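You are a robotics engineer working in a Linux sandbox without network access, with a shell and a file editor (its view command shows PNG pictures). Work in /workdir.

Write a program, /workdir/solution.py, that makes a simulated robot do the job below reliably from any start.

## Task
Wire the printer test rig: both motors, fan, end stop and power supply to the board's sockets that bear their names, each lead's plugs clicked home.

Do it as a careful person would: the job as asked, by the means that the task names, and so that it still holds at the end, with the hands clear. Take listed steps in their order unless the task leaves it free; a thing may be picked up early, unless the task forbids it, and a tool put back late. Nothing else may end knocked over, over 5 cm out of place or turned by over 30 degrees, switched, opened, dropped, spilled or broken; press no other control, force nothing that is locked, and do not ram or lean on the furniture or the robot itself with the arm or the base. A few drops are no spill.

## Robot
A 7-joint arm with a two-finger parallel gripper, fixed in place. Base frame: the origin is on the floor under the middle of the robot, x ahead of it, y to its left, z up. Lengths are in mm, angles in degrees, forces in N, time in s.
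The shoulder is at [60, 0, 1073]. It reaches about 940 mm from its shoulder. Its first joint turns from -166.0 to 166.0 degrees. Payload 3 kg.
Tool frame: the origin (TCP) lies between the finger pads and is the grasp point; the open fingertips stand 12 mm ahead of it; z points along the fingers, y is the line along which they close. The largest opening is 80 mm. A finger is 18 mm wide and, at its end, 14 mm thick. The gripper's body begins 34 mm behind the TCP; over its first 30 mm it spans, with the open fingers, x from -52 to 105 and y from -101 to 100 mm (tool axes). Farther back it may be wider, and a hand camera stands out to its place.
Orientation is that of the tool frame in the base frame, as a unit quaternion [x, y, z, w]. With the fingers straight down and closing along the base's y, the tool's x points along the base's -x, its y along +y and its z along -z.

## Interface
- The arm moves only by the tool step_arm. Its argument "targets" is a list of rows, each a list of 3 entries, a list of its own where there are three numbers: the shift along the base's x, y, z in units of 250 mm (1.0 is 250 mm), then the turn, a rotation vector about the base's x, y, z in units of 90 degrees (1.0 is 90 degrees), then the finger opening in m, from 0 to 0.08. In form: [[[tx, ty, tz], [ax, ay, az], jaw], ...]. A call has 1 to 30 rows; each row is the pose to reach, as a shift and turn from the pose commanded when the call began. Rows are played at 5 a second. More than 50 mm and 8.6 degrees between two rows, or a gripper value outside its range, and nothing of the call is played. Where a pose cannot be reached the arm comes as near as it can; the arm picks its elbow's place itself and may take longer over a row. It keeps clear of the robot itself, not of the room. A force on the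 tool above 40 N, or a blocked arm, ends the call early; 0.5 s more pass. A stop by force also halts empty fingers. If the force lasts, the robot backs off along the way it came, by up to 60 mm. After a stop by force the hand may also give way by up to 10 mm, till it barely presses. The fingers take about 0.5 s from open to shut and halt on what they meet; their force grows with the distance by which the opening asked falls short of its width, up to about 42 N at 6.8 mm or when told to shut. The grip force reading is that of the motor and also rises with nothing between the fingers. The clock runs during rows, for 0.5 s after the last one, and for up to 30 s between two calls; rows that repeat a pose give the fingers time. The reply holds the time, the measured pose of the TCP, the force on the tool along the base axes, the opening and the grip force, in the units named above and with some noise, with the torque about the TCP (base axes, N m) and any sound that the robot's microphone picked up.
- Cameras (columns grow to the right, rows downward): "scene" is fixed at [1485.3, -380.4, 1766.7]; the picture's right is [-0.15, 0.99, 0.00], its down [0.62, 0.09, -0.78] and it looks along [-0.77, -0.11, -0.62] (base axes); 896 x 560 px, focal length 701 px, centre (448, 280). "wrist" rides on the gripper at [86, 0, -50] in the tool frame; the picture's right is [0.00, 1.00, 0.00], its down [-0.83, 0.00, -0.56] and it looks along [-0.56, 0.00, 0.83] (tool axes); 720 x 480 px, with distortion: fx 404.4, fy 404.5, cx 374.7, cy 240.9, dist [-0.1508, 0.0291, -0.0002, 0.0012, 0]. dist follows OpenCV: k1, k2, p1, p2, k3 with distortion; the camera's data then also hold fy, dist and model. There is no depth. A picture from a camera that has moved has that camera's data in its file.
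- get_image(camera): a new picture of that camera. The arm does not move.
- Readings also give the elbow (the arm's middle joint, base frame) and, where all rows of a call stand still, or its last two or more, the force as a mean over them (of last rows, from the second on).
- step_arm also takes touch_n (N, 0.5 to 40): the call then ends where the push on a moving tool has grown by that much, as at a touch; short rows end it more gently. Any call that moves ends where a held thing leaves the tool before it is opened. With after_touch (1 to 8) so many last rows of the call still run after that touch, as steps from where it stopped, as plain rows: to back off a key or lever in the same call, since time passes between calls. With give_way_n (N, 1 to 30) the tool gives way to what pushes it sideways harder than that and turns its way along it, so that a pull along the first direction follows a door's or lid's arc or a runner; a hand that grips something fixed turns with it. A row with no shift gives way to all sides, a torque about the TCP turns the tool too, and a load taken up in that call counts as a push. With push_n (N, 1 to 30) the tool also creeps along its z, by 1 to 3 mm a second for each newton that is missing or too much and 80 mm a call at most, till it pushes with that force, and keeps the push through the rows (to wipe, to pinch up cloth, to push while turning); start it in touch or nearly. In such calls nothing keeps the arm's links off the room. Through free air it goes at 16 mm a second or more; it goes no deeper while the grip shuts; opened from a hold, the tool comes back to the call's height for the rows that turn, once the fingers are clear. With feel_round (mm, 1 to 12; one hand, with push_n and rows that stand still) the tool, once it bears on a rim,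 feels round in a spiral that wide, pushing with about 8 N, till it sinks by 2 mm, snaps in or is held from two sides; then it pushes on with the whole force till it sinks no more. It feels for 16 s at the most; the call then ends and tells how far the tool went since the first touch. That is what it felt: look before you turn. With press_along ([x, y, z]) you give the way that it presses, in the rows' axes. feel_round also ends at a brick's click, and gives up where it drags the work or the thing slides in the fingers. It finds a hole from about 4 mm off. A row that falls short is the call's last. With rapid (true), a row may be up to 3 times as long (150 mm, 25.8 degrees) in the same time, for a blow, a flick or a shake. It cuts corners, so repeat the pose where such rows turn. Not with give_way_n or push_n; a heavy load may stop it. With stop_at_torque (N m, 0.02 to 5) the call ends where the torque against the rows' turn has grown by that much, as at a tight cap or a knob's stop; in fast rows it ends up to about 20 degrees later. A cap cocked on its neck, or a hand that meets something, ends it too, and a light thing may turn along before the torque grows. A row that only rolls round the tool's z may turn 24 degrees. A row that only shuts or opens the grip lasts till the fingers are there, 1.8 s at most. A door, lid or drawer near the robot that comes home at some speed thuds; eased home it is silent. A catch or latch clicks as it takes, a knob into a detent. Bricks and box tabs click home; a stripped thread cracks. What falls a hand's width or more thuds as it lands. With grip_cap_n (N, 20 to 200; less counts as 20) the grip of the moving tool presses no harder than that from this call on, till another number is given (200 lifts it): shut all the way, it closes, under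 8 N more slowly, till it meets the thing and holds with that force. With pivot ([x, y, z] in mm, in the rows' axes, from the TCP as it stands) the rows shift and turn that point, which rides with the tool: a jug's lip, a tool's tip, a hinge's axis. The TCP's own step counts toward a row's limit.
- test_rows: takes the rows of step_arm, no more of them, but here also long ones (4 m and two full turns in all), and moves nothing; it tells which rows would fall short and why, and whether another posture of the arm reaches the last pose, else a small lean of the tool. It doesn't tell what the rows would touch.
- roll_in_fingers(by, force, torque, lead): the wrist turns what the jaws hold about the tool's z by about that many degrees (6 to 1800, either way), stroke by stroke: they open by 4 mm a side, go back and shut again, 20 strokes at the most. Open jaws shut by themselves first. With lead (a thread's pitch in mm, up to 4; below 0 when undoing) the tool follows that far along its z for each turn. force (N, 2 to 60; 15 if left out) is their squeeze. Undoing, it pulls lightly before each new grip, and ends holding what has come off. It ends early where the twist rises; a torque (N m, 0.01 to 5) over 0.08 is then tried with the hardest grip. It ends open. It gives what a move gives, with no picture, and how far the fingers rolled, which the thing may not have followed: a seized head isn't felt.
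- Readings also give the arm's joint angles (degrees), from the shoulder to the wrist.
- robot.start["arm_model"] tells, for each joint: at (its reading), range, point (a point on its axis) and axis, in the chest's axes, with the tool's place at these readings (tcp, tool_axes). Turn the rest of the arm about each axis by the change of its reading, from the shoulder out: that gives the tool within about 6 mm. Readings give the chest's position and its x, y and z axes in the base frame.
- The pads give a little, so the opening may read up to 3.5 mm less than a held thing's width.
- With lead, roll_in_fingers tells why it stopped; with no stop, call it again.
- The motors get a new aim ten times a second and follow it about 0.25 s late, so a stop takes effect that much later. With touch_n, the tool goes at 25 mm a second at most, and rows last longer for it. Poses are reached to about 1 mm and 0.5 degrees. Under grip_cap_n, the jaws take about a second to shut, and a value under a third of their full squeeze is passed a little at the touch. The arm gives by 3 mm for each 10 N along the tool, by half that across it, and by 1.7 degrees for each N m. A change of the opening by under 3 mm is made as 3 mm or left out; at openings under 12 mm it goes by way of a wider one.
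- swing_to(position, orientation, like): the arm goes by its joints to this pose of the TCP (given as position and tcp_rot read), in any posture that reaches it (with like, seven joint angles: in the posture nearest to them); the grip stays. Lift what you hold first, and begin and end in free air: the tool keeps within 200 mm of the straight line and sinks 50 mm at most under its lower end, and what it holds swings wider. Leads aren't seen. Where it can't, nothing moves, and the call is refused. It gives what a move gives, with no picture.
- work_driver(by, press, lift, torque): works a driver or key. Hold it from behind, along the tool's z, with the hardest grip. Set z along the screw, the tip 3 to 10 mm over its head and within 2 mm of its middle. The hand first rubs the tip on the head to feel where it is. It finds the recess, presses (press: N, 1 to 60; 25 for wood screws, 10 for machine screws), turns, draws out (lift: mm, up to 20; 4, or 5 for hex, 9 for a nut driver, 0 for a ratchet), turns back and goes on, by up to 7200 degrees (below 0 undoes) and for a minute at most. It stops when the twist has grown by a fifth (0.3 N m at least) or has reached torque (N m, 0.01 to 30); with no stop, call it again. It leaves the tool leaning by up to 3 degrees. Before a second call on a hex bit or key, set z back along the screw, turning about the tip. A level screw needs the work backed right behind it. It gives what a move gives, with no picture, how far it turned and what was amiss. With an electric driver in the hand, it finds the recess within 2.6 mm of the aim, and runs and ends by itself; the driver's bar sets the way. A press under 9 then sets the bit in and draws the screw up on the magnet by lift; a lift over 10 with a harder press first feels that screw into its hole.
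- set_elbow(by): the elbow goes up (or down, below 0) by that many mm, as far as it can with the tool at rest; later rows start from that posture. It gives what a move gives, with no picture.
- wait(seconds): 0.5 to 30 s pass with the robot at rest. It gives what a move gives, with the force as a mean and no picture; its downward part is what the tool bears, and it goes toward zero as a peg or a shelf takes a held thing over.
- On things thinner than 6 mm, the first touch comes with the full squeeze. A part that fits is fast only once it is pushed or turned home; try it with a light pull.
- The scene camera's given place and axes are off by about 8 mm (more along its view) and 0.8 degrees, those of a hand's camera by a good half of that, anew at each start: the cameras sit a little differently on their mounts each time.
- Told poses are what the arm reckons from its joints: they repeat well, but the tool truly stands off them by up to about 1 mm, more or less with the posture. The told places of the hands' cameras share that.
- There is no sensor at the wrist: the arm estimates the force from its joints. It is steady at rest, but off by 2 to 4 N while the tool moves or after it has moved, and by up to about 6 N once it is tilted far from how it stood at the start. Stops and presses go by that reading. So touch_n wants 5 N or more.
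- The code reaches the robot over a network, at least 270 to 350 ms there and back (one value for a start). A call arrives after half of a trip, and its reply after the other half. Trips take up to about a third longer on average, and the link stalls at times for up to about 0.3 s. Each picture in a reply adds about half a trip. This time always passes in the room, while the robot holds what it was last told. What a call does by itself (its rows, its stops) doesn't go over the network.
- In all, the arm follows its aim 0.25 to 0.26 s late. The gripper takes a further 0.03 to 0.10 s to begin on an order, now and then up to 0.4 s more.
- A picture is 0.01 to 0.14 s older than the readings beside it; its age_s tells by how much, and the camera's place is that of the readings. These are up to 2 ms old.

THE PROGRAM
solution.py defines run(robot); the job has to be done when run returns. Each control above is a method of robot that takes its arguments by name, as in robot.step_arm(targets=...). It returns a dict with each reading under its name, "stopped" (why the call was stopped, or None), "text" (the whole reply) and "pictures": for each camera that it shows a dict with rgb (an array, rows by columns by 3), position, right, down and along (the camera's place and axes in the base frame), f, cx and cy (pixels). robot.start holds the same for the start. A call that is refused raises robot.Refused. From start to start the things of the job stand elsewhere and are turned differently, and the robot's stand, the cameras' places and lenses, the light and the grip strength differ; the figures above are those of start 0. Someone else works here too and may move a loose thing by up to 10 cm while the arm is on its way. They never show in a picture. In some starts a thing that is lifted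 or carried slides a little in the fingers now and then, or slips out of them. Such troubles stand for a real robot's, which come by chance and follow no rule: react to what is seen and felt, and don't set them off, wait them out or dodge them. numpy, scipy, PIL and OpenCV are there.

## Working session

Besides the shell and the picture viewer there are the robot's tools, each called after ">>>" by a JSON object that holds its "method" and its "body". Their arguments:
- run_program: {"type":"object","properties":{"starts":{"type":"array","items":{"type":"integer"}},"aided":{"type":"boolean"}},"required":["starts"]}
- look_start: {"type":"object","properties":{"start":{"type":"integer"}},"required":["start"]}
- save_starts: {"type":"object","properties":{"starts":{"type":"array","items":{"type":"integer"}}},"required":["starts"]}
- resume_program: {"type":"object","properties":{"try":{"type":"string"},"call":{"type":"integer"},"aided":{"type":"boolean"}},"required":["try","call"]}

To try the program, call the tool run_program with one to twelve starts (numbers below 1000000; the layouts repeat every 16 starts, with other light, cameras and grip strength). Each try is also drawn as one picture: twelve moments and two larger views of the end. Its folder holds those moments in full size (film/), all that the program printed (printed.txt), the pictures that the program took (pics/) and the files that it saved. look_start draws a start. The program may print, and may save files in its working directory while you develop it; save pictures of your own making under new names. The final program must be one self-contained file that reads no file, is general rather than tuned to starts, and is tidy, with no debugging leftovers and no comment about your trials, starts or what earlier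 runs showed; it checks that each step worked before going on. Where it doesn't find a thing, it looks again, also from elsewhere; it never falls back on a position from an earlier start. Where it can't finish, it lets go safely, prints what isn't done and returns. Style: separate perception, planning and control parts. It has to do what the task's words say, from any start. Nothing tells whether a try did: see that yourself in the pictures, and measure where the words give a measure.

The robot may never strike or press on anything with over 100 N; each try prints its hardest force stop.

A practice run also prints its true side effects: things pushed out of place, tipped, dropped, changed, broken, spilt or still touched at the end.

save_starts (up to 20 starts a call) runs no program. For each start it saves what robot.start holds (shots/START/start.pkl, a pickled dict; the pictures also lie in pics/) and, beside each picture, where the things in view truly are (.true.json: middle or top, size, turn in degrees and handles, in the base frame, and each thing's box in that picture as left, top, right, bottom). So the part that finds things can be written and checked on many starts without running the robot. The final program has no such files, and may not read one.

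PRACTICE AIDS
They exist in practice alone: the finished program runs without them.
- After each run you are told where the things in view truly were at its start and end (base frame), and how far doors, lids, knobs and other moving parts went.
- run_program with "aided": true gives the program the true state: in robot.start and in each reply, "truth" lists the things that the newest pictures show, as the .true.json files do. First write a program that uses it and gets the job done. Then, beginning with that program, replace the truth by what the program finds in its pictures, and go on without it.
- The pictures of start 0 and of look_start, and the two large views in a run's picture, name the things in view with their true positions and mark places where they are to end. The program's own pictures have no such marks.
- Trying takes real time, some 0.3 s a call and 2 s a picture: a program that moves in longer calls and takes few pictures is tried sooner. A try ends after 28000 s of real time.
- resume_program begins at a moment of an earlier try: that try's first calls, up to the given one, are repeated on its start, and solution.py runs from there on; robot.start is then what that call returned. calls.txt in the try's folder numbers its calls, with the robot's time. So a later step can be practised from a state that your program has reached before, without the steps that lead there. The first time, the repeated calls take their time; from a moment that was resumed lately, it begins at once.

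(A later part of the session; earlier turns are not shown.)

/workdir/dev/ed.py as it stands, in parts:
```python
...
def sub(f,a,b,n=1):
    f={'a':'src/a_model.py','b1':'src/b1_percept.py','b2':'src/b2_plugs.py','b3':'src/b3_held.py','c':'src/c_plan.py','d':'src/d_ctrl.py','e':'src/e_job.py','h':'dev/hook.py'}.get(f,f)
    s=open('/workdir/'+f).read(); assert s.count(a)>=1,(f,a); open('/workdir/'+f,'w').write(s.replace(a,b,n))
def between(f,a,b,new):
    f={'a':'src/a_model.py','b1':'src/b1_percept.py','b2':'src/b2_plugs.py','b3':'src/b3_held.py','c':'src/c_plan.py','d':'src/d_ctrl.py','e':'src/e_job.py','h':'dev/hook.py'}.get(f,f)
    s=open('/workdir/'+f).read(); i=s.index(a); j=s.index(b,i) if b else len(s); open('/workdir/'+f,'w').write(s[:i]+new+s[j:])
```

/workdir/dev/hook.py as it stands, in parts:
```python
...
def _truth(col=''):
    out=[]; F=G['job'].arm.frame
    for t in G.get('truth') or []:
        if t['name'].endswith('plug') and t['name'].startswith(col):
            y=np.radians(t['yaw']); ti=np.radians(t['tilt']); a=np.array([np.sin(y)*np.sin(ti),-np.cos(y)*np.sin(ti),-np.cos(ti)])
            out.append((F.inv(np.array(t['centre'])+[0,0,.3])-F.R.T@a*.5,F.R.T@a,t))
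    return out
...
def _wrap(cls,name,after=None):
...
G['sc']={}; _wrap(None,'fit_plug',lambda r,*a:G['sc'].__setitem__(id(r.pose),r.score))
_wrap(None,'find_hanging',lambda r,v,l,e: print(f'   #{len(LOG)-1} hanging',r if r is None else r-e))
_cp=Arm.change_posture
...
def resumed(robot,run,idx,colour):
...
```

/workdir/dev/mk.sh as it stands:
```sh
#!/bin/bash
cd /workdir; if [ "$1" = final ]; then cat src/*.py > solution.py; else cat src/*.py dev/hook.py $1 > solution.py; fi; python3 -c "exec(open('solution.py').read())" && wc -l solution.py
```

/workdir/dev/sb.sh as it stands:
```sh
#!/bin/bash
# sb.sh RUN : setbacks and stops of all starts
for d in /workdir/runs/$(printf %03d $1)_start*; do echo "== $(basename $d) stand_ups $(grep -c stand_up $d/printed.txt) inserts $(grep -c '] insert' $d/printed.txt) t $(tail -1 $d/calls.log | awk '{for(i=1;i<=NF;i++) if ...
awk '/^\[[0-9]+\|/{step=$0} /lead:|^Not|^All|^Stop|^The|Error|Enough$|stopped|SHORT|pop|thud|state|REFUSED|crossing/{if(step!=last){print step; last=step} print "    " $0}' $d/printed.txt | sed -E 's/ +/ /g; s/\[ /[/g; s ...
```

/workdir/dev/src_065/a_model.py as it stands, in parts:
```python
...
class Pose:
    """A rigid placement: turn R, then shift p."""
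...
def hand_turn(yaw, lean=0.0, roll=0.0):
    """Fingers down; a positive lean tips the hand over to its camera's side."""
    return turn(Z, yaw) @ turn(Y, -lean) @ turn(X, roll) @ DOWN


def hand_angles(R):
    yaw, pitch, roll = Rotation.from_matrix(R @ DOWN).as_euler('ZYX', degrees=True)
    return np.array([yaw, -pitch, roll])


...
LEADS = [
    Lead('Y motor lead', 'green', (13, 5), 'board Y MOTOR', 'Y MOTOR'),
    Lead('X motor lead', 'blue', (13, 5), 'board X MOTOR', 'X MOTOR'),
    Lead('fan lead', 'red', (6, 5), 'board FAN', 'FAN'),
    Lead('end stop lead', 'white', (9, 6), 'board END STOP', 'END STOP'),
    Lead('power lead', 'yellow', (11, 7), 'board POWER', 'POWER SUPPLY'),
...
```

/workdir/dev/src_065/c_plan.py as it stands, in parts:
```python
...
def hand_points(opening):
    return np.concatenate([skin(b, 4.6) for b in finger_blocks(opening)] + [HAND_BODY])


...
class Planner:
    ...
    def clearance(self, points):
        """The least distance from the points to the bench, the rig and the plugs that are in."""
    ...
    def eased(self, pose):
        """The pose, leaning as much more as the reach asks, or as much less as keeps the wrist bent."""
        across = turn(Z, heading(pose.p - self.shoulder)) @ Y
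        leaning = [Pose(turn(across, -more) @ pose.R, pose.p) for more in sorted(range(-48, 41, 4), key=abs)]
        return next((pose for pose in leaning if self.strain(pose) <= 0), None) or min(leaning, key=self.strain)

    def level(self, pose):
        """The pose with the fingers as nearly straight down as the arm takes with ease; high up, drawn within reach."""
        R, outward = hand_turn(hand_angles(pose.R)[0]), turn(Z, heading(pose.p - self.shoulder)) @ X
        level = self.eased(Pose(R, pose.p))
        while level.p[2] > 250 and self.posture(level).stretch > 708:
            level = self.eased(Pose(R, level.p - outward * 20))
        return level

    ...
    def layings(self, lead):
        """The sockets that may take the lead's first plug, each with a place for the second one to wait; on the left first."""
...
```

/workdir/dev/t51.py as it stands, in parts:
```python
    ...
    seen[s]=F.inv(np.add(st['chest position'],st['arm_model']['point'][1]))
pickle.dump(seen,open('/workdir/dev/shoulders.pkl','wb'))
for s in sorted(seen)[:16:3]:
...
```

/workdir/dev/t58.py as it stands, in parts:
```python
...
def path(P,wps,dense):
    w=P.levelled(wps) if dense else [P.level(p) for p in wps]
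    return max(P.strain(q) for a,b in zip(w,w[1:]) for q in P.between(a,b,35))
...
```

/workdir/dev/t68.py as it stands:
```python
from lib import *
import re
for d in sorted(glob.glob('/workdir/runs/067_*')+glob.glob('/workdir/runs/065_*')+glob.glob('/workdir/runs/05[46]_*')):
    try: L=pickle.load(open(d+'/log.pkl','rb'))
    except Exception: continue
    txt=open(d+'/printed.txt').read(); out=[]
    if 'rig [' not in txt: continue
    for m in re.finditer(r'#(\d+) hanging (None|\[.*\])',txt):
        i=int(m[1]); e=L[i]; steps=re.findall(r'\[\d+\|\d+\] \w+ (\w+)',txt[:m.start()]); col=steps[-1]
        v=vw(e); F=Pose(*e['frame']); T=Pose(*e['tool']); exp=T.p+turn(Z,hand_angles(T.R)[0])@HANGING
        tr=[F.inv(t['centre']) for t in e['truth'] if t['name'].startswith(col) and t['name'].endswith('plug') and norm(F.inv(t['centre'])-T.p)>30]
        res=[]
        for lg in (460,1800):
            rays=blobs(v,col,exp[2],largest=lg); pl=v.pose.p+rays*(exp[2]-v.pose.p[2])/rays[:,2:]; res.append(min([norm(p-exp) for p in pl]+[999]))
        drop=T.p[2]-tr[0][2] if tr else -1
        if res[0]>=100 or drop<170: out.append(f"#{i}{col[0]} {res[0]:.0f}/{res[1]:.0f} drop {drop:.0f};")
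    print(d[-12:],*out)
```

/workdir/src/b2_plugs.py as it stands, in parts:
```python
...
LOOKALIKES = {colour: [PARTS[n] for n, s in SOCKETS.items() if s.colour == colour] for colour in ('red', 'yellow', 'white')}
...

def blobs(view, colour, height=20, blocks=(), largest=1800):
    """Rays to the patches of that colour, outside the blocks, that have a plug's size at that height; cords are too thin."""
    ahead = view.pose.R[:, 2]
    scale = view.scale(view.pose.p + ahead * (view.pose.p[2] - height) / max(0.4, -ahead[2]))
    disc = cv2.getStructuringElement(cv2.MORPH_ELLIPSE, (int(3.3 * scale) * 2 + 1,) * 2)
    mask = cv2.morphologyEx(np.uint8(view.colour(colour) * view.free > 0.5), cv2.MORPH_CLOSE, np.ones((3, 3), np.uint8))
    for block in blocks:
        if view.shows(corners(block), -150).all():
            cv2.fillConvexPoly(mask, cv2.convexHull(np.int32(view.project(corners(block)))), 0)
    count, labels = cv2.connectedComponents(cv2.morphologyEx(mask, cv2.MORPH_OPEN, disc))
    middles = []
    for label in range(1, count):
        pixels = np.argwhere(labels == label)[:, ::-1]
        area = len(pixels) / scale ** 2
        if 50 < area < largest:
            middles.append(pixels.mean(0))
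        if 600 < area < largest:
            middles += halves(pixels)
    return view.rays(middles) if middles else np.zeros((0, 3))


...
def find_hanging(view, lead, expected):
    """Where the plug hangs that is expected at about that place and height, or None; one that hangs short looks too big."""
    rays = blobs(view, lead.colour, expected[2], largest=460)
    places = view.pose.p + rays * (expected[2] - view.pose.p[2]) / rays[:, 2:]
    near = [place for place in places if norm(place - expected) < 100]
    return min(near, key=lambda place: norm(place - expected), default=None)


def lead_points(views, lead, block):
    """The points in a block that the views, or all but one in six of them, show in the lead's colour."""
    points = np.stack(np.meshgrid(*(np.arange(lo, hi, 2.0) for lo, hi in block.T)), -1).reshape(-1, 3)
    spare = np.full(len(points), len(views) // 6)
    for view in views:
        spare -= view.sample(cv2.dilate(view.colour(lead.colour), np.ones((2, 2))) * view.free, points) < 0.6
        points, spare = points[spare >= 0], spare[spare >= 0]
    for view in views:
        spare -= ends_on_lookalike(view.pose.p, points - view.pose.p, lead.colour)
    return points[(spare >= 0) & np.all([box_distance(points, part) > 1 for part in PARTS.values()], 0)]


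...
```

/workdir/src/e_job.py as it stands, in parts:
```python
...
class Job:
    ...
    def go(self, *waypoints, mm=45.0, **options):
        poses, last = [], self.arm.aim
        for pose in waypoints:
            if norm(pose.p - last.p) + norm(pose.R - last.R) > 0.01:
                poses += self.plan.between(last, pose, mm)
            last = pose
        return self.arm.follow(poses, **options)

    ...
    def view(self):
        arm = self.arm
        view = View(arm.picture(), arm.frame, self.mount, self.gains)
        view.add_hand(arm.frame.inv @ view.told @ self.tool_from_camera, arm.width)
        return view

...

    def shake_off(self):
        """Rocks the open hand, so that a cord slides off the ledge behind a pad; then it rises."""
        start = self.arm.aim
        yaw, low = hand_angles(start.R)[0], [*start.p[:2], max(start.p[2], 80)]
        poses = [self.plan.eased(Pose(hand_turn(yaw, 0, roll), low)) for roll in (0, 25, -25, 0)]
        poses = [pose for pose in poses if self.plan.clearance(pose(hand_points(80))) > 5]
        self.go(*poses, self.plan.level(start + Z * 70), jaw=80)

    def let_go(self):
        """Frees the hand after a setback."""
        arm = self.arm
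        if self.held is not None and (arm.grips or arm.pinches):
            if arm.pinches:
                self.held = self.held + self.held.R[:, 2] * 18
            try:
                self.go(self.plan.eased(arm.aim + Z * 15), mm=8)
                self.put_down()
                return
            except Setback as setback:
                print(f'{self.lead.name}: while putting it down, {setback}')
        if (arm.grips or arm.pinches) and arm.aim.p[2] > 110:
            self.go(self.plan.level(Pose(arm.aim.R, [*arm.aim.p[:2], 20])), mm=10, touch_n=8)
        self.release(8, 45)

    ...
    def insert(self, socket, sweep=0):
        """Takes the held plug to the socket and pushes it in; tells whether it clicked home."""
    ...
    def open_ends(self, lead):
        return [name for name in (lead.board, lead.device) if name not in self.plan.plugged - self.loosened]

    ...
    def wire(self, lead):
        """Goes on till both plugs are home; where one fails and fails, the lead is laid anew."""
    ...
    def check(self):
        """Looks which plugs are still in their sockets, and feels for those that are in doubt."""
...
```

View /workdir/v/a.png

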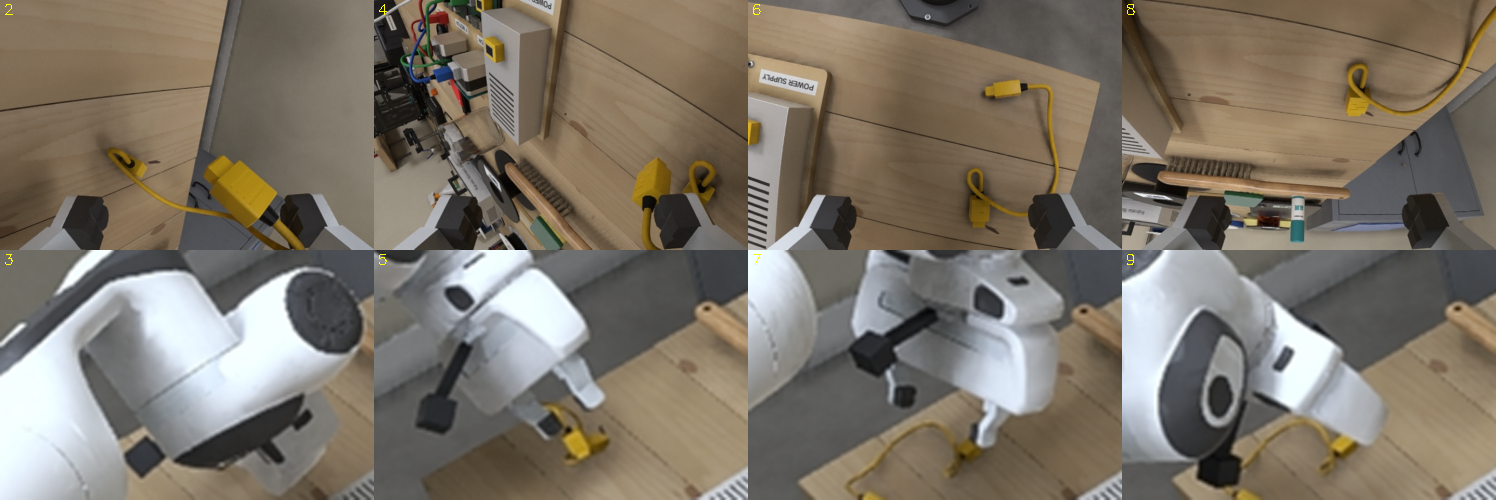

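```bash
cd /workdir; cat > /tmp/e3.py <<'EOF'
import sys; sys.path.insert(0,'/workdir/dev')
from ed import *
sub('b2','''def blobs(view, colour, height=20, blocks=(), largest=1800):
    """Rays to the patches of that colour, outside the blocks, that have a plug's size at that height; cords are too thin."""''',
'''def blobs(view, colour, height=20, blocks=(), least=50, most=1800):
    """Rays to the patches of that colour, outside the blocks, that have a plug's area at that height; cords are too thin."""''')
sub('b2','''        if 50 < area < largest:
            middles.append(pixels.mean(0))
        if 600 < area < largest:''','''        if least < area < most:
            middles.append(pixels.mean(0))
        if 600 < area < most:''')
sub('b2','largest=460','most=460')
sub('b2','''def lead_points(views''','''def rides(view, lead):
    """Whether a plug of the lead looks too big to be down on the bench, so that it must hang from the hand."""
    return len(blobs(view, lead.colour, 6, LOOKALIKES[lead.colour], least=800, most=6000)) > 0


def lead_points(views''')
between('e','    def shake_off(self):','    def let_go(self):','''    def shake_off(self):
        """Rocks the open hand, so that a cord slides off the ledge behind a pad; more widely while a plug hangs on."""
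        plan, start = self.plan, self.arm.aim
        for rock, ahead, height in ((25, 0, 80), (48, 35, 100), (-55, 35, 105)):
            low = [start.p[0] + ahead, start.p[1], max(start.p[2], height)]
            poses = [plan.eased(Pose(hand_turn(hand_angles(start.R)[0], 0, roll), low)) for roll in (0, rock, -rock, 0)]
            for pose in poses:
                if plan.clearance(pose(hand_points(80))) > 5:
                    self.go(pose, jaw=80, rest=abs(rock) // 20)
            self.go(plan.level(Pose(start.R, low) + Z * 58))
            if not rides(self.view(), self.lead):
                return

''')
sub('h',"_wrap(None,'find_hanging'","_wrap(None,'rides',lambda r,v,l: r and print(f'   #{len(LOG)-1} rides',[t[0] for t in _truth(l.colour)]))\n_wrap(None,'find_hanging'")
EOF
python3 /tmp/e3.py; sed -i 's/largest=lg/most=lg/' dev/t68.py; sed -i 's/|crossing\//|crossing|rides\//' dev/sb.sh; cat > dev/x19.py <<'EOF'
def _run(robot):
    job=resumed(robot,'067_start403',133,'yellow'); arm=job.arm; arm.jaw=31.4; job.held=None; job.layings[job.lead]=3; job.tangles[job.lead]=1
    job.go(arm.aim + arm.aim.R[:, 2] * -25, mm=12)
    job.go(job.plan.eased(arm.aim + Z * 25), mm=30)
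    job.shake_off(); job.places[job.lead]=np.array([-15,260,0.])
    job.wire(job.lead); job.check(); print([job.open_ends(l) for l in LEADS])
EOF
dev/mk.sh dev/x19.py; grep -n "def shake_off" -A16 src/e_job.py | tail -5
```

```text
2184 solution.py
405-
406-    def let_go(self):
407-        """Frees the hand after a setback."""
408-        arm = self.arm
409-        if self.held is not None and (arm.grips or arm.pinches):
```

>>> {"method": "resume_program", "body": {"try": "067_start403", "call": 730, "aided": true}}

```text
start 403: the program ran to its end; ended at 2047 s after 294 calls; force stops 0; side effects: none; picture: runs/070_start403/film.png
truly, at the start (base frame, mm): green motor lead middle [831.0, 220.0, 883.0]; green plug middle [758.0, 245.0, 885.0], turned -91.0 degrees; green plug middle [757.0, 197.0, 885.0], turned -91.0 degrees; red fan lead middle [720.0, 156.0, 883.0]; red plug middle [646.0, 174.0, 885.0], turned -85.0 degrees; red plug middle [650.0, 126.0, 885.0], turned -85.0 degrees; yellow power lead middle [747.0, -349.0, 883.0]; yellow plug middle [676.0, -318.0, 885.0], turned -97.0 degrees; yellow plug middle [673.0, -366.0, 885.0], turned -96.0 degrees; white switch lead middle [805.0, -394.0, 884.0]; white plug middle [728.0, -386.0, 886.0], turned -78.0 degrees; white plug middle [739.0, -434.0, 885.0], turned -76.0 degrees; blue motor lead middle [689.0, -555.0, 883.0]; blue plug middle [616.0, -533.0, 885.0], turned -89.0 degrees; blue plug middle [617.0, -581.0, 885.0], turned -89.0 degrees
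truly, at the end (base frame, mm): green motor lead middle [727.0, -97.0, 954.0]; green plug middle [663.0, -73.0, 915.0], turned -89.0 degrees; green plug middle [746.0, -142.0, 950.0], turned 91.0 degrees; red fan lead middle [717.0, -143.0, 948.0]; red plug middle [725.0, -209.0, 914.0], turned -90.0 degrees; red plug middle [663.0, -104.0, 915.0], turned -91.0 degrees; yellow power lead middle [661.0, 7.0, 945.0]; yellow plug middle [663.0, -39.0, 915.0], turned 90.0 degrees; yellow plug middle [681.0, 28.0, 940.0], turned -90.0 degrees; white switch lead middle [680.0, -192.0, 979.0]; white plug middle [664.0, -138.0, 915.0], turned -90.0 degrees; white plug middle [664.0, -233.0, 915.0], turned 90.0 degrees; blue motor lead middle [703.0, -119.0, 949.0]; blue plug middle [746.0, -63.0, 950.0], turned -91.0 degrees; blue plug middle [663.0, -172.0, 915.0], turned -91.0 degrees; frame corner screw middle [870.0, -228.0, 902.0], turned to 0.0 degrees (shut 0.0, open 1440.0)
truly, parts that move: frame corner screw turns from 0 (shut) to 1440 (open) degrees: 0 at the start, 0 to 0 on the way, 0 at the end
                                                                                                                                                                                                                                                                                                                                                                                                                                                                                                                                                                                                                                                                                                                                                                                                                                                                                                                                                                                                                                                                                                                                                                                                                                                                                                                        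                                                                                                                                                                                                                                                                                                                                                                                                                                                                                                                                                                                                                                                                                                                                                                                                                                                                                                                                                                                                                                                                                                                                                                                                                                                                          .
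```

```bash
cd /workdir; cut -c1-160 runs/070_start403/printed.txt | grep -v "mouth\|probes\|took" | head -60
```

```text
   #0 rides [array([-16.7, 293.3, 115.6]), array([ 58.8, 311. ,  11.3])]
[14|1465] pick yellow board POWER
   #4 plug [ 16.8 223.3   6.8] dir 129 dip -1 roll 87 sc 0.93 err [ 0.7  0.6 -0.3] 26
   #4 plug [ 59.7 301.4   5.9] dir 60 dip 0 roll 5 sc 0.81 err [-0.8 -1.1 -0.3] 177
   grasp [-50.8  -0.    0. ] [ 18.6 221.   13. ] open 24 w 11.0 cost 5.9 others 84
   grasp [-140.5   -0.     0. ] [ 58.2 298.8  13. ] open 35 w 16.0 cost 9.2 others 158
   #6 held [4.9 3.9] 93 sc 0.65 w 10 exp [3.5 6.1] 91 true [2.9 5.6] [92, 88]
[29|1499] stand_up yellow board POWER
   wall ([56.0, 164.0, 41.0], 42, 5.6, 21)
   #7 hanging [-38.2   3.3   0. ]
   swing 4/1/5/30 5/4/8/29 5/8/14/29 6/10/18/30 15/2/6/21 17/3/8/21 19/4/8/20 21/3/8/21
   #8 held [-5.   8.7] 33 sc 0.69@33 0.30@93 w 10 exp [-1.   5.8] 11 true [-4.8 10.1] [17, 17]
[44|1527] stand_up yellow board POWER
   wall ([56.0, 164.0, 41.0], 23, 4.3, 6)
   swing 1/5/8/40 2/7/11/40 5/6/11/40 6/5/11/40
   #9 held [-8.3  8.8] 14 sc 0.65@14 0.67@14 w 10 exp [-7.2  7.7] 11 true [-7.1  9.3] [17, 17]
   #10 hanging None
power lead: its other plug does not hang free
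[56|1553] put_down yellow 
   #11 hanging [25.7 12.6  0. ]
[71|1583] pick yellow board POWER
   #15 plug [ 22.2 263.8   9.2] dir 31 dip -3 roll 60 sc 0.87 err [-1.4  0.9  1.1] 3
   #15 plug [ 52.8 322.6   5.4] dir 60 dip -5 roll 12 sc 0.84 err [-1.2 -0.   1.3] 5
   grasp [-149.5   -0.    16. ] [ 18.  265.1  20.4] open 28 w 11.0 cost 9.7 others 403
   grasp [-99.6 -10.    0. ] [ 51.1 318.4  14.3] open 36 w 16.0 cost 7.4 others 151
   #17 held [ 3.9 12.6] 89 sc 0.50 w 10 exp [ 3.4 13. ] 91 true [ 3.9 13.9] [90, 90]
[87|1622] stand_up yellow board POWER
   wall ([56.0, 164.0, 41.0], 42, 6.0, 20)
   #18 hanging [28.7 -3.1  0. ]
   swing 3/3/7/30 4/6/12/30 5/8/14/30 8/8/15/31 13/4/8/30 17/2/6/30 19/2/5/30 20/2/5/30
   #19 held [-9.6 19.4] 18 sc 0.68@18 0.55@106 w 10 exp [-7.4 12.8] 11 true [-7.6 19.6] [17, 17]
   #20 hanging [-36.6 -12.    0. ]
[106|1670] insert yellow board POWER
   #21 held [-9.  19.6] 22 sc 0.77 w 10 exp [-9.6 19.4] 18 true [-9.3 20. ] [18, 18]
   push 5.4/5 4.6/8 4.3/10 2.4/11 2.2/12 1.8/14 2.0/14 -2.0/10 -2.5/11 False grip 30.4
   #22 held [-10.6  14.8] -4 sc 0.72 w 10 exp [-9.  19.6] 22 true [-12.4  16.5] [26, 27]
[123|1698] insert yellow board POWER
   #23 held [-10.3  14.6] -5 sc 0.80 w 10 exp [-10.6  14.8] -4 true [-12.7  16.1] [-4, -4]
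   push 6.4/7 6.1/11 5.8/13 5.8/13 4.2/13 3.8/14 3.8/14 2.2/13 2.1/16 0.2/15 0.2/15 True grip 30.4
[145|1739] pick yellow POWER SUPPLY
   #26 plug [ 32.3 113.1  45.9] dir 70 dip 2 roll 79 sc 0.80 err [-0.1  0.4 -0.2] 2
   grasp [-100.  -20.    0.] [ 30.6 106.5  56.5] open 28 w 11.0 cost 14.7 others 216
power lead: the fingers did not close squarely on the plug
[160|1772] pick yellow POWER SUPPLY
   #30 plug [ 35.5 115.2  45.1] dir 75 dip -3 roll 22 sc 0.82 err [ 0.1  0.6 -1. ] 5
   grasp [-84.9  -0.    8. ] [ 32.8 112.2  58.7] open 36 w 16.0 cost 39.6 others 214
power lead: no plug can be gripped where it lies
[168|1795] unplug yellow board POWER
     [173] [-4.1 65.8 67.4] F [1.8 1.2 0.1] w 15.2 32.0  pop
   #31 held [-0.   8.3] 11 sc 0.53 w 15 exp [-1.5  8.2] 17 true [-1.4  9.6] [12, 22]
   #32 hanging [-7.5 11.6  0. ]
[177|1818] insert yellow board POWER
   #33 held [-0.4  8.6] 12 sc 0.61 w 15 exp [-0.   8.3] 11 true [-1.5 10.2] [10, 12]
   push 5.8/7 5.6/10 5.1/14 5.1/14 4.1/13 3.6/13 3.6/15 0.1/10 0.1/10 True grip 31.7
[196|1850] pick yellow POWER SUPPLY
   #36 none; truth [array([ 0.4, 65.2, 34.7]), array([-51.9, 141.2,   7.3])]
   #39 plug [-51.2 142.1   7.1] dir 157 dip 12 roll 1 sc 0.77 err [ 0.7  0.9 -0.2] 4
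   grasp [-23.4   8.    8. ] [-50.5 140.1  18.7] open 31 w 16.0 cost 13.6 others 162
   #41 held [ 6.6 10. ] 90 sc 0.58 w 15 exp [ 3.2 11.1] 83 true [ 5.6 11.7] [90, 106]
[215|1890] stand_up yellow POWER SUPPLY
```

```bash
cd /workdir; dev/mk.sh; cp -r src dev/src_071
```

```text
2178 solution.py
```

>>> {"method": "run_program", "body": {"starts": [408,409,410,411,412,413,414,415], "aided": true}}

```text
start 408: the program ran to its end; ended at 1103 s after 593 calls; force stops 0; side effects: none; picture: runs/071_start408/film.png
truly, at the start (base frame, mm): green motor lead middle [737.0, 262.0, 883.0]; green plug middle [664.0, 238.0, 885.0], turned -54.0 degrees; green plug middle [692.0, 199.0, 885.0], turned -54.0 degrees; red fan lead middle [653.0, 131.0, 883.0]; red plug middle [587.0, 169.0, 885.0], turned -102.0 degrees; red plug middle [577.0, 122.0, 885.0], turned -102.0 degrees; yellow power lead middle [637.0, -337.0, 883.0]; yellow plug middle [562.0, -318.0, 885.0], turned -87.0 degrees; yellow plug middle [565.0, -366.0, 885.0], turned -87.0 degrees; white switch lead middle [591.0, -422.0, 883.0]; white plug middle [515.0, -415.0, 885.0], turned -77.0 degrees; white plug middle [526.0, -462.0, 885.0], turned -77.0 degrees; blue motor lead middle [638.0, -550.0, 883.0]; blue plug middle [570.0, -515.0, 885.0], turned -99.0 degrees; blue plug middle [563.0, -563.0, 885.0], turned -99.0 degrees; wire brush middle [790.0, 140.0, 900.0], turned -87.0 degrees
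truly, at the end (base frame, mm): green motor lead middle [631.0, -105.0, 947.0]; green plug middle [646.0, -143.0, 950.0], turned -90.0 degrees; green plug middle [563.0, -72.0, 915.0], turned -91.0 degrees; red fan lead middle [616.0, -145.0, 955.0]; red plug middle [626.0, -209.0, 914.0], turned -90.0 degrees; red plug middle [563.0, -105.0, 915.0], turned -91.0 degrees; yellow power lead middle [557.0, -13.0, 970.0]; yellow plug middle [563.0, -39.0, 915.0], turned -90.0 degrees; yellow plug middle [582.0, 28.0, 940.0], turned 90.0 degrees; white switch lead middle [599.0, -193.0, 965.0]; white plug middle [562.0, -138.0, 915.0], turned -90.0 degrees; white plug middle [563.0, -233.0, 914.0], turned -90.0 degrees; blue motor lead middle [612.0, -122.0, 957.0]; blue plug middle [646.0, -63.0, 950.0], turned -91.0 degrees; blue plug middle [563.0, -172.0, 915.0], turned 91.0 degrees; frame corner screw middle [770.0, -228.0, 902.0], turned to 0.0 degrees (shut 0.0, open 1440.0)
truly, parts that move: frame corner screw turns from 0 (shut) to 1440 (open) degrees: 0 at the start, 0 to 0 on the way, 0 at the end
                                                                                                                                                                                                                                                                                                                                                                                                                                                                                                                                                                                                                                                                                                                                                                                                                                                                                                                                                                                                                                                                                                                                                                                                                                                                                                                    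                                                                                                                                                                                                                                                                                                                                                                                                                                                                                                                                                                                                                                                                                                                                                                                                                                                                                                                                                                                                                                                                                                                                                                                                                                                                              .

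start 409: the program ran to its end; ended at 1145 s after 592 calls; force stops 0; side effects: none; picture: runs/071_start409/film.png
truly, at the start (base frame, mm): green motor lead middle [709.0, 219.0, 883.0]; green plug middle [633.0, 229.0, 885.0], turned -80.0 degrees; green plug middle [642.0, 182.0, 885.0], turned -80.0 degrees; red fan lead middle [626.0, 108.0, 883.0]; red plug middle [570.0, 160.0, 885.0], turned -115.0 degrees; red plug middle [550.0, 116.0, 885.0], turned -115.0 degrees; yellow power lead middle [603.0, -334.0, 883.0]; yellow plug middle [526.0, -332.0, 885.0], turned -74.0 degrees; yellow plug middle [539.0, -378.0, 885.0], turned -74.0 degrees; white switch lead middle [696.0, -405.0, 883.0]; white plug middle [620.0, -392.0, 885.0], turned -82.0 degrees; white plug middle [627.0, -440.0, 885.0], turned -82.0 degrees; blue motor lead middle [725.0, -535.0, 883.0]; blue plug middle [659.0, -497.0, 885.0], turned -102.0 degrees; blue plug middle [649.0, -544.0, 885.0], turned -102.0 degrees; wire brush middle [790.0, 140.0, 900.0], turned -87.0 degrees
truly, at the end (base frame, mm): green motor lead middle [631.0, -105.0, 947.0]; green plug middle [645.0, -143.0, 950.0], turned -90.0 degrees; green plug middle [563.0, -72.0, 915.0], turned -91.0 degrees; red fan lead middle [617.0, -143.0, 951.0]; red plug middle [626.0, -209.0, 914.0], turned -89.0 degrees; red plug middle [563.0, -105.0, 915.0], turned -91.0 degrees; yellow power lead middle [559.0, -5.0, 973.0]; yellow plug middle [563.0, -39.0, 915.0], turned -89.0 degrees; yellow plug middle [583.0, 28.0, 940.0], turned 90.0 degrees; white switch lead middle [584.0, -192.0, 978.0]; white plug middle [564.0, -138.0, 915.0], turned -90.0 degrees; white plug middle [563.0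, -233.0, 914.0], turned 90.0 degrees; blue motor lead middle [613.0, -118.0, 954.0]; blue plug middle [646.0, -63.0, 950.0], turned -90.0 degrees; blue plug middle [563.0, -172.0, 915.0], turned 89.0 degrees; frame corner screw middle [770.0, -228.0, 902.0], turned to 0.0 degrees (shut 0.0, open 1440.0)
truly, parts that move: frame corner screw turns from 0 (shut) to 1440 (open) degrees: 0 at the start, 0 to 0 on the way, 0 at the end
                                                                                                                                                                                                                                                                                                                                                                                                                                                                                                                                                                                                                                                                                                                                                                                                                                                                                                                                                                                                                                                                                                                                                                                                                                                                                                                                                                                                                                                                                                                                                                                                                                                                                                                                                                                                                                                                                                                                                                                                                                       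                                                                                                                                                                                                                                                                                                                                                                                                                                                                                                                                                           .

start 410: the program ran to its end; ended at 1059 s after 541 calls; force stops 1, the hardest at 40 N; side effects: none; picture: runs/071_start410/film.png
truly, at the start (base frame, mm): green motor lead middle [788.0, 383.0, 883.0]; green plug middle [728.0, 431.0, 885.0], turned -111.0 degrees; green plug middle [711.0, 386.0, 885.0], turned -111.0 degrees; red fan lead middle [684.0, 356.0, 883.0]; red plug middle [613.0, 390.0, 885.0], turned -91.0 degrees; red plug middle [612.0, 342.0, 885.0], turned -91.0 degrees; yellow power lead middle [838.0, -139.0, 883.0]; yellow plug middle [763.0, -118.0, 885.0], turned -86.0 degrees; yellow plug middle [767.0, -166.0, 885.0], turned -86.0 degrees; white switch lead middle [734.0, -274.0, 883.0]; white plug middle [683.0, -212.0, 885.0], turned -125.0 degrees; white plug middle [662.0, -255.0, 885.0], turned -124.0 degrees; blue motor lead middle [801.0, -321.0, 883.0]; blue plug middle [726.0, -330.0, 886.0], turned -65.0 degrees; blue plug middle [744.0, -375.0, 885.0], turned -62.0 degrees
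truly, at the end (base frame, mm): green motor lead middle [730.0, 87.0, 944.0]; green plug middle [746.0, 57.0, 949.0], turned -90.0 degrees; green plug middle [663.0, 127.0, 915.0], turned -91.0 degrees; red fan lead middle [718.0, 54.0, 956.0]; red plug middle [727.0, -9.0, 914.0], turned -90.0 degrees; red plug middle [663.0, 95.0, 915.0], turned -91.0 degrees; yellow power lead middle [711.0, 177.0, 961.0]; yellow plug middle [681.0, 228.0, 940.0], turned -90.0 degrees; yellow plug middle [664.0, 161.0, 915.0], turned -90.0 degrees; white switch lead middle [692.0, 9.0, 974.0]; white plug middle [662.0, 62.0, 915.0], turned -90.0 degrees; white plug middle [663.0, -33.0, 914.0], turned -90.0 degrees; blue motor lead middle [714.0, 78.0, 959.0]; blue plug middle [746.0, 137.0, 950.0], turned -91.0 degrees; blue plug middle [663.0, 29.0, 915.0], turned 90.0 degrees; frame corner screw middle [870.0, -28.0, 902.0], turned to 0.0 degrees (shut 0.0, open 1440.0)
truly, parts that move: frame corner screw turns from 0 (shut) to 1440 (open) degrees: 0 at the start, 0 to 0 on the way, 0 at the end
                                                                                                                                                                                                                                                                                                                                                                                                                                                                                                                                                                                                                                                                                                                                                                                                                                                                                                                                                                                                                                                                                                                                                                                                                                                                                                                                       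                                                                                                                                                                                                                                                                                                                                                                                                                                                                                                                                                                                                                                                                                                                                                                                                                                                                                                                                                                                                                                                                                                                                                                                                                                                           .

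start 411: the program ran to its end; ended at 1001 s after 524 calls; force stops 0; side effects: none; picture: runs/071_start411/film.png
truly, at the start (base frame, mm): green motor lead middle [764.0, 354.0, 883.0]; green plug middle [704.0, 402.0, 885.0], turned -111.0 degrees; green plug middle [687.0, 358.0, 885.0], turned -111.0 degrees; red fan lead middle [697.0, 300.0, 883.0]; red plug middle [622.0, 314.0, 885.0], turned -82.0 degrees; red plug middle [629.0, 266.0, 885.0], turned -82.0 degrees; yellow power lead middle [681.0, -181.0, 883.0]; yellow plug middle [607.0, -160.0, 885.0], turned -88.0 degrees; yellow plug middle [609.0, -208.0, 885.0], turned -88.0 degrees; white switch lead middle [693.0, -256.0, 883.0]; white plug middle [617.0, -267.0, 885.0], turned -63.0 degrees; white plug middle [639.0, -310.0, 885.0], turned -63.0 degrees; blue motor lead middle [759.0, -401.0, 883.0]; blue plug middle [694.0, -361.0, 885.0], turned -104.0 degrees; blue plug middle [683.0, -407.0, 885.0], turned -104.0 degrees
truly, at the end (base frame, mm): green motor lead middle [683.0, 41.0, 944.0]; green plug middle [697.0, 7.0, 950.0], turned -90.0 degrees; green plug middle [613.0, 78.0, 915.0], turned -90.0 degrees; red fan lead middle [666.0, 6.0, 955.0]; red plug middle [676.0, -59.0, 914.0], turned -90.0 degrees; red plug middle [613.0, 45.0, 915.0], turned -90.0 degrees; yellow power lead middle [608.0, 137.0, 975.0]; yellow plug middle [613.0, 111.0, 914.0], turned -90.0 degrees; yellow plug middle [632.0, 178.0, 940.0], turned 90.0 degrees; white switch lead middle [648.0, -43.0, 968.0]; white plug middle [613.0, 12.0, 915.0], turned -90.0 degrees; white plug middle [613.0, -83.0, 914.0], turned -90.0 degrees; blue motor lead middle [662.0, 27.0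, 959.0]; blue plug middle [696.0, 87.0, 950.0], turned -90.0 degrees; blue plug middle [613.0, -22.0, 915.0], turned 91.0 degrees; frame corner screw middle [820.0, -78.0, 902.0], turned to 0.0 degrees (shut 0.0, open 1440.0)
truly, parts that move: frame corner screw turns from 0 (shut) to 1440 (open) degrees: 0 at the start, 0 to 0 on the way, 0 at the end
                                                                                                                                                                                                                                                                                                                                                                                                                                                                                                                                                                                                                                                                                                                                                                                                                                                                                                                                                                                                                                                                                                                                                                                                                                                                                                                                                                                                                                                                                                                                                                                                                                                                                                                                                                                                                                                                                                                                                                                                                                                                                                                      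                                                                                                                                                                                                                                                                                                                                                                                                                                                                            .

start 412: the program ran to its end; ended at 1056 s after 562 calls; force stops 0; side effects: none; picture: runs/071_start412/film.png
truly, at the start (base frame, mm): green motor lead middle [592.0, 453.0, 883.0]; green plug middle [517.0, 468.0, 885.0], turned -84.0 degrees; green plug middle [522.0, 421.0, 885.0], turned -84.0 degrees; red fan lead middle [670.0, 309.0, 883.0]; red plug middle [616.0, 364.0, 885.0], turned -118.0 degrees; red plug middle [594.0, 321.0, 885.0], turned -118.0 degrees; yellow power lead middle [607.0, -143.0, 883.0]; yellow plug middle [540.0, -106.0, 885.0], turned -101.0 degrees; yellow plug middle [531.0, -153.0, 885.0], turned -101.0 degrees; white switch lead middle [748.0, -223.0, 883.0]; white plug middle [672.0, -210.0, 885.0], turned -82.0 degrees; white plug middle [679.0, -257.0, 885.0], turned -82.0 degrees; blue motor lead middle [750.0, -308.0, 883.0]; blue plug middle [674.0, -300.0, 885.0], turned -78.0 degrees; blue plug middle [684.0, -347.0, 885.0], turned -78.0 degrees; glass wash jar middle [790.0, 120.0, 925.0], turned -90.0 degrees
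truly, at the end (base frame, mm): green motor lead middle [631.0, 86.0, 943.0]; green plug middle [646.0, 57.0, 950.0], turned -90.0 degrees; green plug middle [564.0, 127.0, 915.0], turned -90.0 degrees; red fan lead middle [618.0, 56.0, 950.0]; red plug middle [626.0, -9.0, 914.0], turned -89.0 degrees; red plug middle [563.0, 95.0, 915.0], turned -92.0 degrees; yellow power lead middle [551.0, 195.0, 972.0]; yellow plug middle [563.0, 161.0, 915.0], turned -90.0 degrees; yellow plug middle [582.0, 228.0, 940.0], turned 89.0 degrees; white switch lead middle [591.0, 17.0, 939.0]; white plug middle [562.0, 62.0, 915.0], turned -90.0 degrees; white plug middle [563.0, -33.0, 914.0], turned -90.0 degrees; blue motor lead middle [610.0, 82.0, 956.0]; blue plug middle [646.0, 137.0, 950.0], turned -91.0 degrees; blue plug middle [564.0, 29.0, 915.0], turned 90.0 degrees; frame corner screw middle [770.0, -28.0, 902.0], turned to 0.0 degrees (shut 0.0, open 1440.0)
truly, parts that move: frame corner screw turns from 0 (shut) to 1440 (open) degrees: 0 at the start, 0 to 0 on the way, 0 at the end
                                                                                                                                                                                                                                                                                                                                                                                                                                                                                                                                                                                                                                                                                                                                                                                                                                                                                                                                                                                                                                                                                                                                                                                                                                                                                                                                       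                                                                                                                                                                                                                                                                                                                                                                                                                                                                                                                                                                                                                                                                                                                                                                                                                                                                                                                                                                                                                                                                                                                                                                                                                                                           .

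start 413: the program ran to its end; ended at 1135 s after 588 calls; force stops 0; side effects: none; picture: runs/071_start413/film.png
truly, at the start (base frame, mm): green motor lead middle [748.0, 412.0, 883.0]; green plug middle [671.0, 410.0, 885.0], turned -70.0 degrees; green plug middle [687.0, 365.0, 885.0], turned -70.0 degrees; red fan lead middle [776.0, 268.0, 883.0]; red plug middle [703.0, 293.0, 885.0], turned -91.0 degrees; red plug middle [703.0, 245.0, 885.0], turned -91.0 degrees; yellow power lead middle [635.0, -220.0, 883.0]; yellow plug middle [564.0, -192.0, 885.0], turned -94.0 degrees; yellow plug middle [561.0, -240.0, 885.0], turned -94.0 degrees; white switch lead middle [658.0, -323.0, 883.0]; white plug middle [604.0, -308.0, 885.0], turned -118.0 degrees; white plug middle [582.0, -351.0, 885.0], turned -118.0 degrees; blue motor lead middle [717.0, -401.0, 883.0]; blue plug middle [665.0, -345.0, 886.0], turned -119.0 degrees; blue plug middle [642.0, -387.0, 885.0], turned -119.0 degrees
truly, at the end (base frame, mm): green motor lead middle [652.0, 39.0, 942.0]; green plug middle [696.0, 8.0, 951.0], turned -90.0 degrees; green plug middle [613.0, 77.0, 915.0], turned 90.0 degrees; red fan lead middle [662.0, 5.0, 958.0]; red plug middle [676.0, -59.0, 914.0], turned -90.0 degrees; red plug middle [613.0, 45.0, 915.0], turned -91.0 degrees; yellow power lead middle [629.0, 128.0, 979.0]; yellow plug middle [612.0, 111.0, 915.0], turned -90.0 degrees; yellow plug middle [632.0, 178.0, 940.0], turned 90.0 degrees; white switch lead middle [646.0, -17.0, 959.0]; white plug middle [614.0, 11.0, 915.0], turned -90.0 degrees; white plug middle [613.0, -83.0, 914.0], turned -90.0 degrees; blue motor lead middle [676.0, 27.0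, 966.0]; blue plug middle [613.0, -21.0, 915.0], turned -89.0 degrees; blue plug middle [696.0, 87.0, 950.0], turned -91.0 degrees; frame corner screw middle [820.0, -78.0, 902.0], turned to 0.0 degrees (shut 0.0, open 1440.0)
truly, parts that move: frame corner screw turns from 0 (shut) to 1440 (open) degrees: 0 at the start, 0 to 0 on the way, 0 at the end
                                                                                                                                                                                                                                                                                                                                                                                                                                                                                                                                                                                                                                                                                                                                                                                                                                                                                                                                                                                                                                                                                                                                                                                                                                                                                                                                                                                                                                                                                                                                                                                                                                                                                                                                                                                                                                                                                                                                                                                                                                                                                                                     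                                                                                                                                                                                                                                                                                                                                                                                                                                                                             .

start 414: the program ran to its end; ended at 1266 s after 662 calls; force stops 0; side effects: none; picture: runs/071_start414/film.png
truly, at the start (base frame, mm): green motor lead middle [780.0, 416.0, 883.0]; green plug middle [710.0, 448.0, 885.0], turned -96.0 degrees; green plug middle [705.0, 400.0, 885.0], turned -96.0 degrees; red fan lead middle [815.0, 330.0, 883.0]; red plug middle [743.0, 357.0, 885.0], turned -92.0 degrees; red plug middle [742.0, 309.0, 885.0], turned -92.0 degrees; yellow power lead middle [750.0, -186.0, 883.0]; yellow plug middle [680.0, -153.0, 885.0], turned -97.0 degrees; yellow plug middle [674.0, -201.0, 885.0], turned -97.0 degrees; white switch lead middle [885.0, -230.0, 883.0]; white plug middle [814.0, -205.0, 885.0], turned -90.0 degrees; white plug middle [810.0, -252.0, 885.0], turned -92.0 degrees; blue motor lead middle [770.0, -316.0, 883.0]; blue plug middle [697.0, -339.0, 885.0], turned -54.0 degrees; blue plug middle [725.0, -378.0, 885.0], turned -54.0 degrees
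truly, at the end (base frame, mm): green motor lead middle [779.0, 90.0, 945.0]; green plug middle [795.0, 57.0, 950.0], turned -90.0 degrees; green plug middle [713.0, 128.0, 915.0], turned -91.0 degrees; red fan lead middle [764.0, 56.0, 953.0]; red plug middle [775.0, -9.0, 914.0], turned -90.0 degrees; red plug middle [713.0, 95.0, 915.0], turned -91.0 degrees; yellow power lead middle [756.0, 175.0, 974.0]; yellow plug middle [713.0, 161.0, 915.0], turned -90.0 degrees; yellow plug middle [733.0, 228.0, 940.0], turned 90.0 degrees; white switch lead middle [729.0, 30.0, 935.0]; white plug middle [713.0, 62.0, 915.0], turned -90.0 degrees; white plug middle [712.0, -33.0, 914.0], turned 90.0 degrees; blue motor lead middle [762.0, 81.0, 956.0]; blue plug middle [796.0, 137.0, 950.0], turned -90.0 degrees; blue plug middle [713.0, 30.0, 915.0], turned 90.0 degrees; frame corner screw middle [920.0, -28.0, 902.0], turned to 0.0 degrees (shut 0.0, open 1440.0)
truly, parts that move: frame corner screw turns from 0 (shut) to 1440 (open) degrees: 0 at the start, 0 to 0 on the way, 0 at the end
                                                                                                                                                                                                                                                                                                                                                                                                                                                                                                                                                                                                                                                                                                                                                                                                                                                                                                                                                                                                                                                                                                                                                                                                                                                                                                                                        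                                                                                                                                                                                                                                                                                                                                                                                                                                                                                                                                                                                                                                                                                                                                                                                                                                                                                                                                                                                                                                                                                                                                                                                                                                                          .

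start 415: the program ran to its end; ended at 1059 s after 571 calls; force stops 0; side effects: none; picture: runs/071_start415/film.png
truly, at the start (base frame, mm): green motor lead middle [731.0, 334.0, 883.0]; green plug middle [654.0, 337.0, 885.0], turned -75.0 degrees; green plug middle [667.0, 291.0, 885.0], turned -75.0 degrees; red fan lead middle [649.0, 212.0, 883.0]; red plug middle [600.0, 271.0, 885.0], turned -122.0 degrees; red plug middle [575.0, 231.0, 885.0], turned -122.0 degrees; yellow power lead middle [677.0, -259.0, 883.0]; yellow plug middle [601.0, -246.0, 885.0], turned -82.0 degrees; yellow plug middle [608.0, -293.0, 885.0], turned -82.0 degrees; white switch lead middle [752.0, -376.0, 883.0]; white plug middle [689.0, -333.0, 885.0], turned -106.0 degrees; white plug middle [675.0, -379.0, 885.0], turned -106.0 degrees; blue motor lead middle [686.0, -502.0, 883.0]; blue plug middle [626.0, -455.0, 885.0], turned -110.0 degrees; blue plug middle [609.0, -500.0, 885.0], turned -110.0 degrees
truly, at the end (base frame, mm): green motor lead middle [682.0, -7.0, 946.0]; green plug middle [696.0, -43.0, 950.0], turned -90.0 degrees; green plug middle [613.0, 28.0, 915.0], turned -90.0 degrees; red fan lead middle [664.0, -42.0, 956.0]; red plug middle [675.0, -109.0, 914.0], turned -90.0 degrees; red plug middle [613.0, -5.0, 915.0], turned -91.0 degrees; yellow power lead middle [602.0, 90.0, 970.0]; yellow plug middle [613.0, 61.0, 915.0], turned -90.0 degrees; yellow plug middle [631.0, 128.0, 940.0], turned 90.0 degrees; white switch lead middle [628.0, -73.0, 935.0]; white plug middle [613.0, -38.0, 915.0], turned -90.0 degrees; white plug middle [612.0, -133.0, 914.0], turned 90.0 degrees; blue motor lead middle [660.0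, -20.0, 960.0]; blue plug middle [696.0, 37.0, 950.0], turned -90.0 degrees; blue plug middle [613.0, -71.0, 915.0], turned 90.0 degrees; frame corner screw middle [820.0, -128.0, 902.0], turned to 0.0 degrees (shut 0.0, open 1440.0)
truly, parts that move: frame corner screw turns from 0 (shut) to 1440 (open) degrees: 0 at the start, 0 to 0 on the way, 0 at the end
                                                                                                                                                                                                                                                                                                                                                                                                                                                                                                                                                                                                                                                                                                                                                                                                                                                                                                                                                                                                                                                                                                                                                                                                                                                                                                                                                                                                                                                                                                                                                                                                                                                                                                                                                                                                                                                                                                                                                                                                                                                                                                              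                                                                                                                                                                                                                                                                                                                                                                                                                                                                                    .
```

```bash
cd /workdir; dev/sb.sh 71 14
```

```text
== 071_start408 stand_ups 15 inserts 10 t 1101.9
[232|430] pick red board FAN
 fan lead: the plug has moved
[585|1093] check yellow 
 All ten plugs have clicked home.
== 071_start409 stand_ups 12 inserts 12 t 1144.0
[584|1136] check yellow 
 All ten plugs have clicked home.
== 071_start410 stand_ups 11 inserts 10 t 1058.6
[220|421] pick red board FAN
 [237] [-5.7 249.2 12.8] F [-2.5 -1.4 3.9] w 15.1 29.7 STOP1 the force on the tool pas
[533|1050] check yellow 
 state Y MOTOR hidden
 All ten plugs have clicked home.
== 071_start411 stand_ups 11 inserts 10 t 1000.6
[516|993] check yellow 
 All ten plugs have clicked home.
== 071_start412 stand_ups 12 inserts 10 t 1055.9
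[554|1048] check yellow 
 All ten plugs have clicked home.
== 071_start413 stand_ups 11 inserts 11 t 1134.5
[42|88] insert green board Y MOTOR
 Y motor lead: the plug is not in the hand
[107|216] pick green board Y MOTOR
 Y motor lead: the fingers did not close squarely on the plug
[580|1127] check yellow 
 All ten plugs have clicked home.
== 071_start414 stand_ups 17 inserts 10 t 1265.3
[522|1004] stand_up yellow board POWER
 power lead: the plug can not go in as it is held
[654|1257] check yellow 
 All ten plugs have clicked home.
== 071_start415 stand_ups 14 inserts 11 t 1058.8
[414|781] stand_up white END STOP
 [417] [-1. -101.5 37.2] F [2.1 2.8 1.1] w 10.0 28.6 STOP4 the force on the tool cha
[563|1051] check yellow 
 All ten plugs have clicked home.
```

```bash
cd /workdir; dev/mk.sh final; awk 'length>128' solution.py; grep -n "pickle\|open(\|truth\|DBG" solution.py; cp solution.py dev/final_072.py
```

```text
2039 solution.py
```

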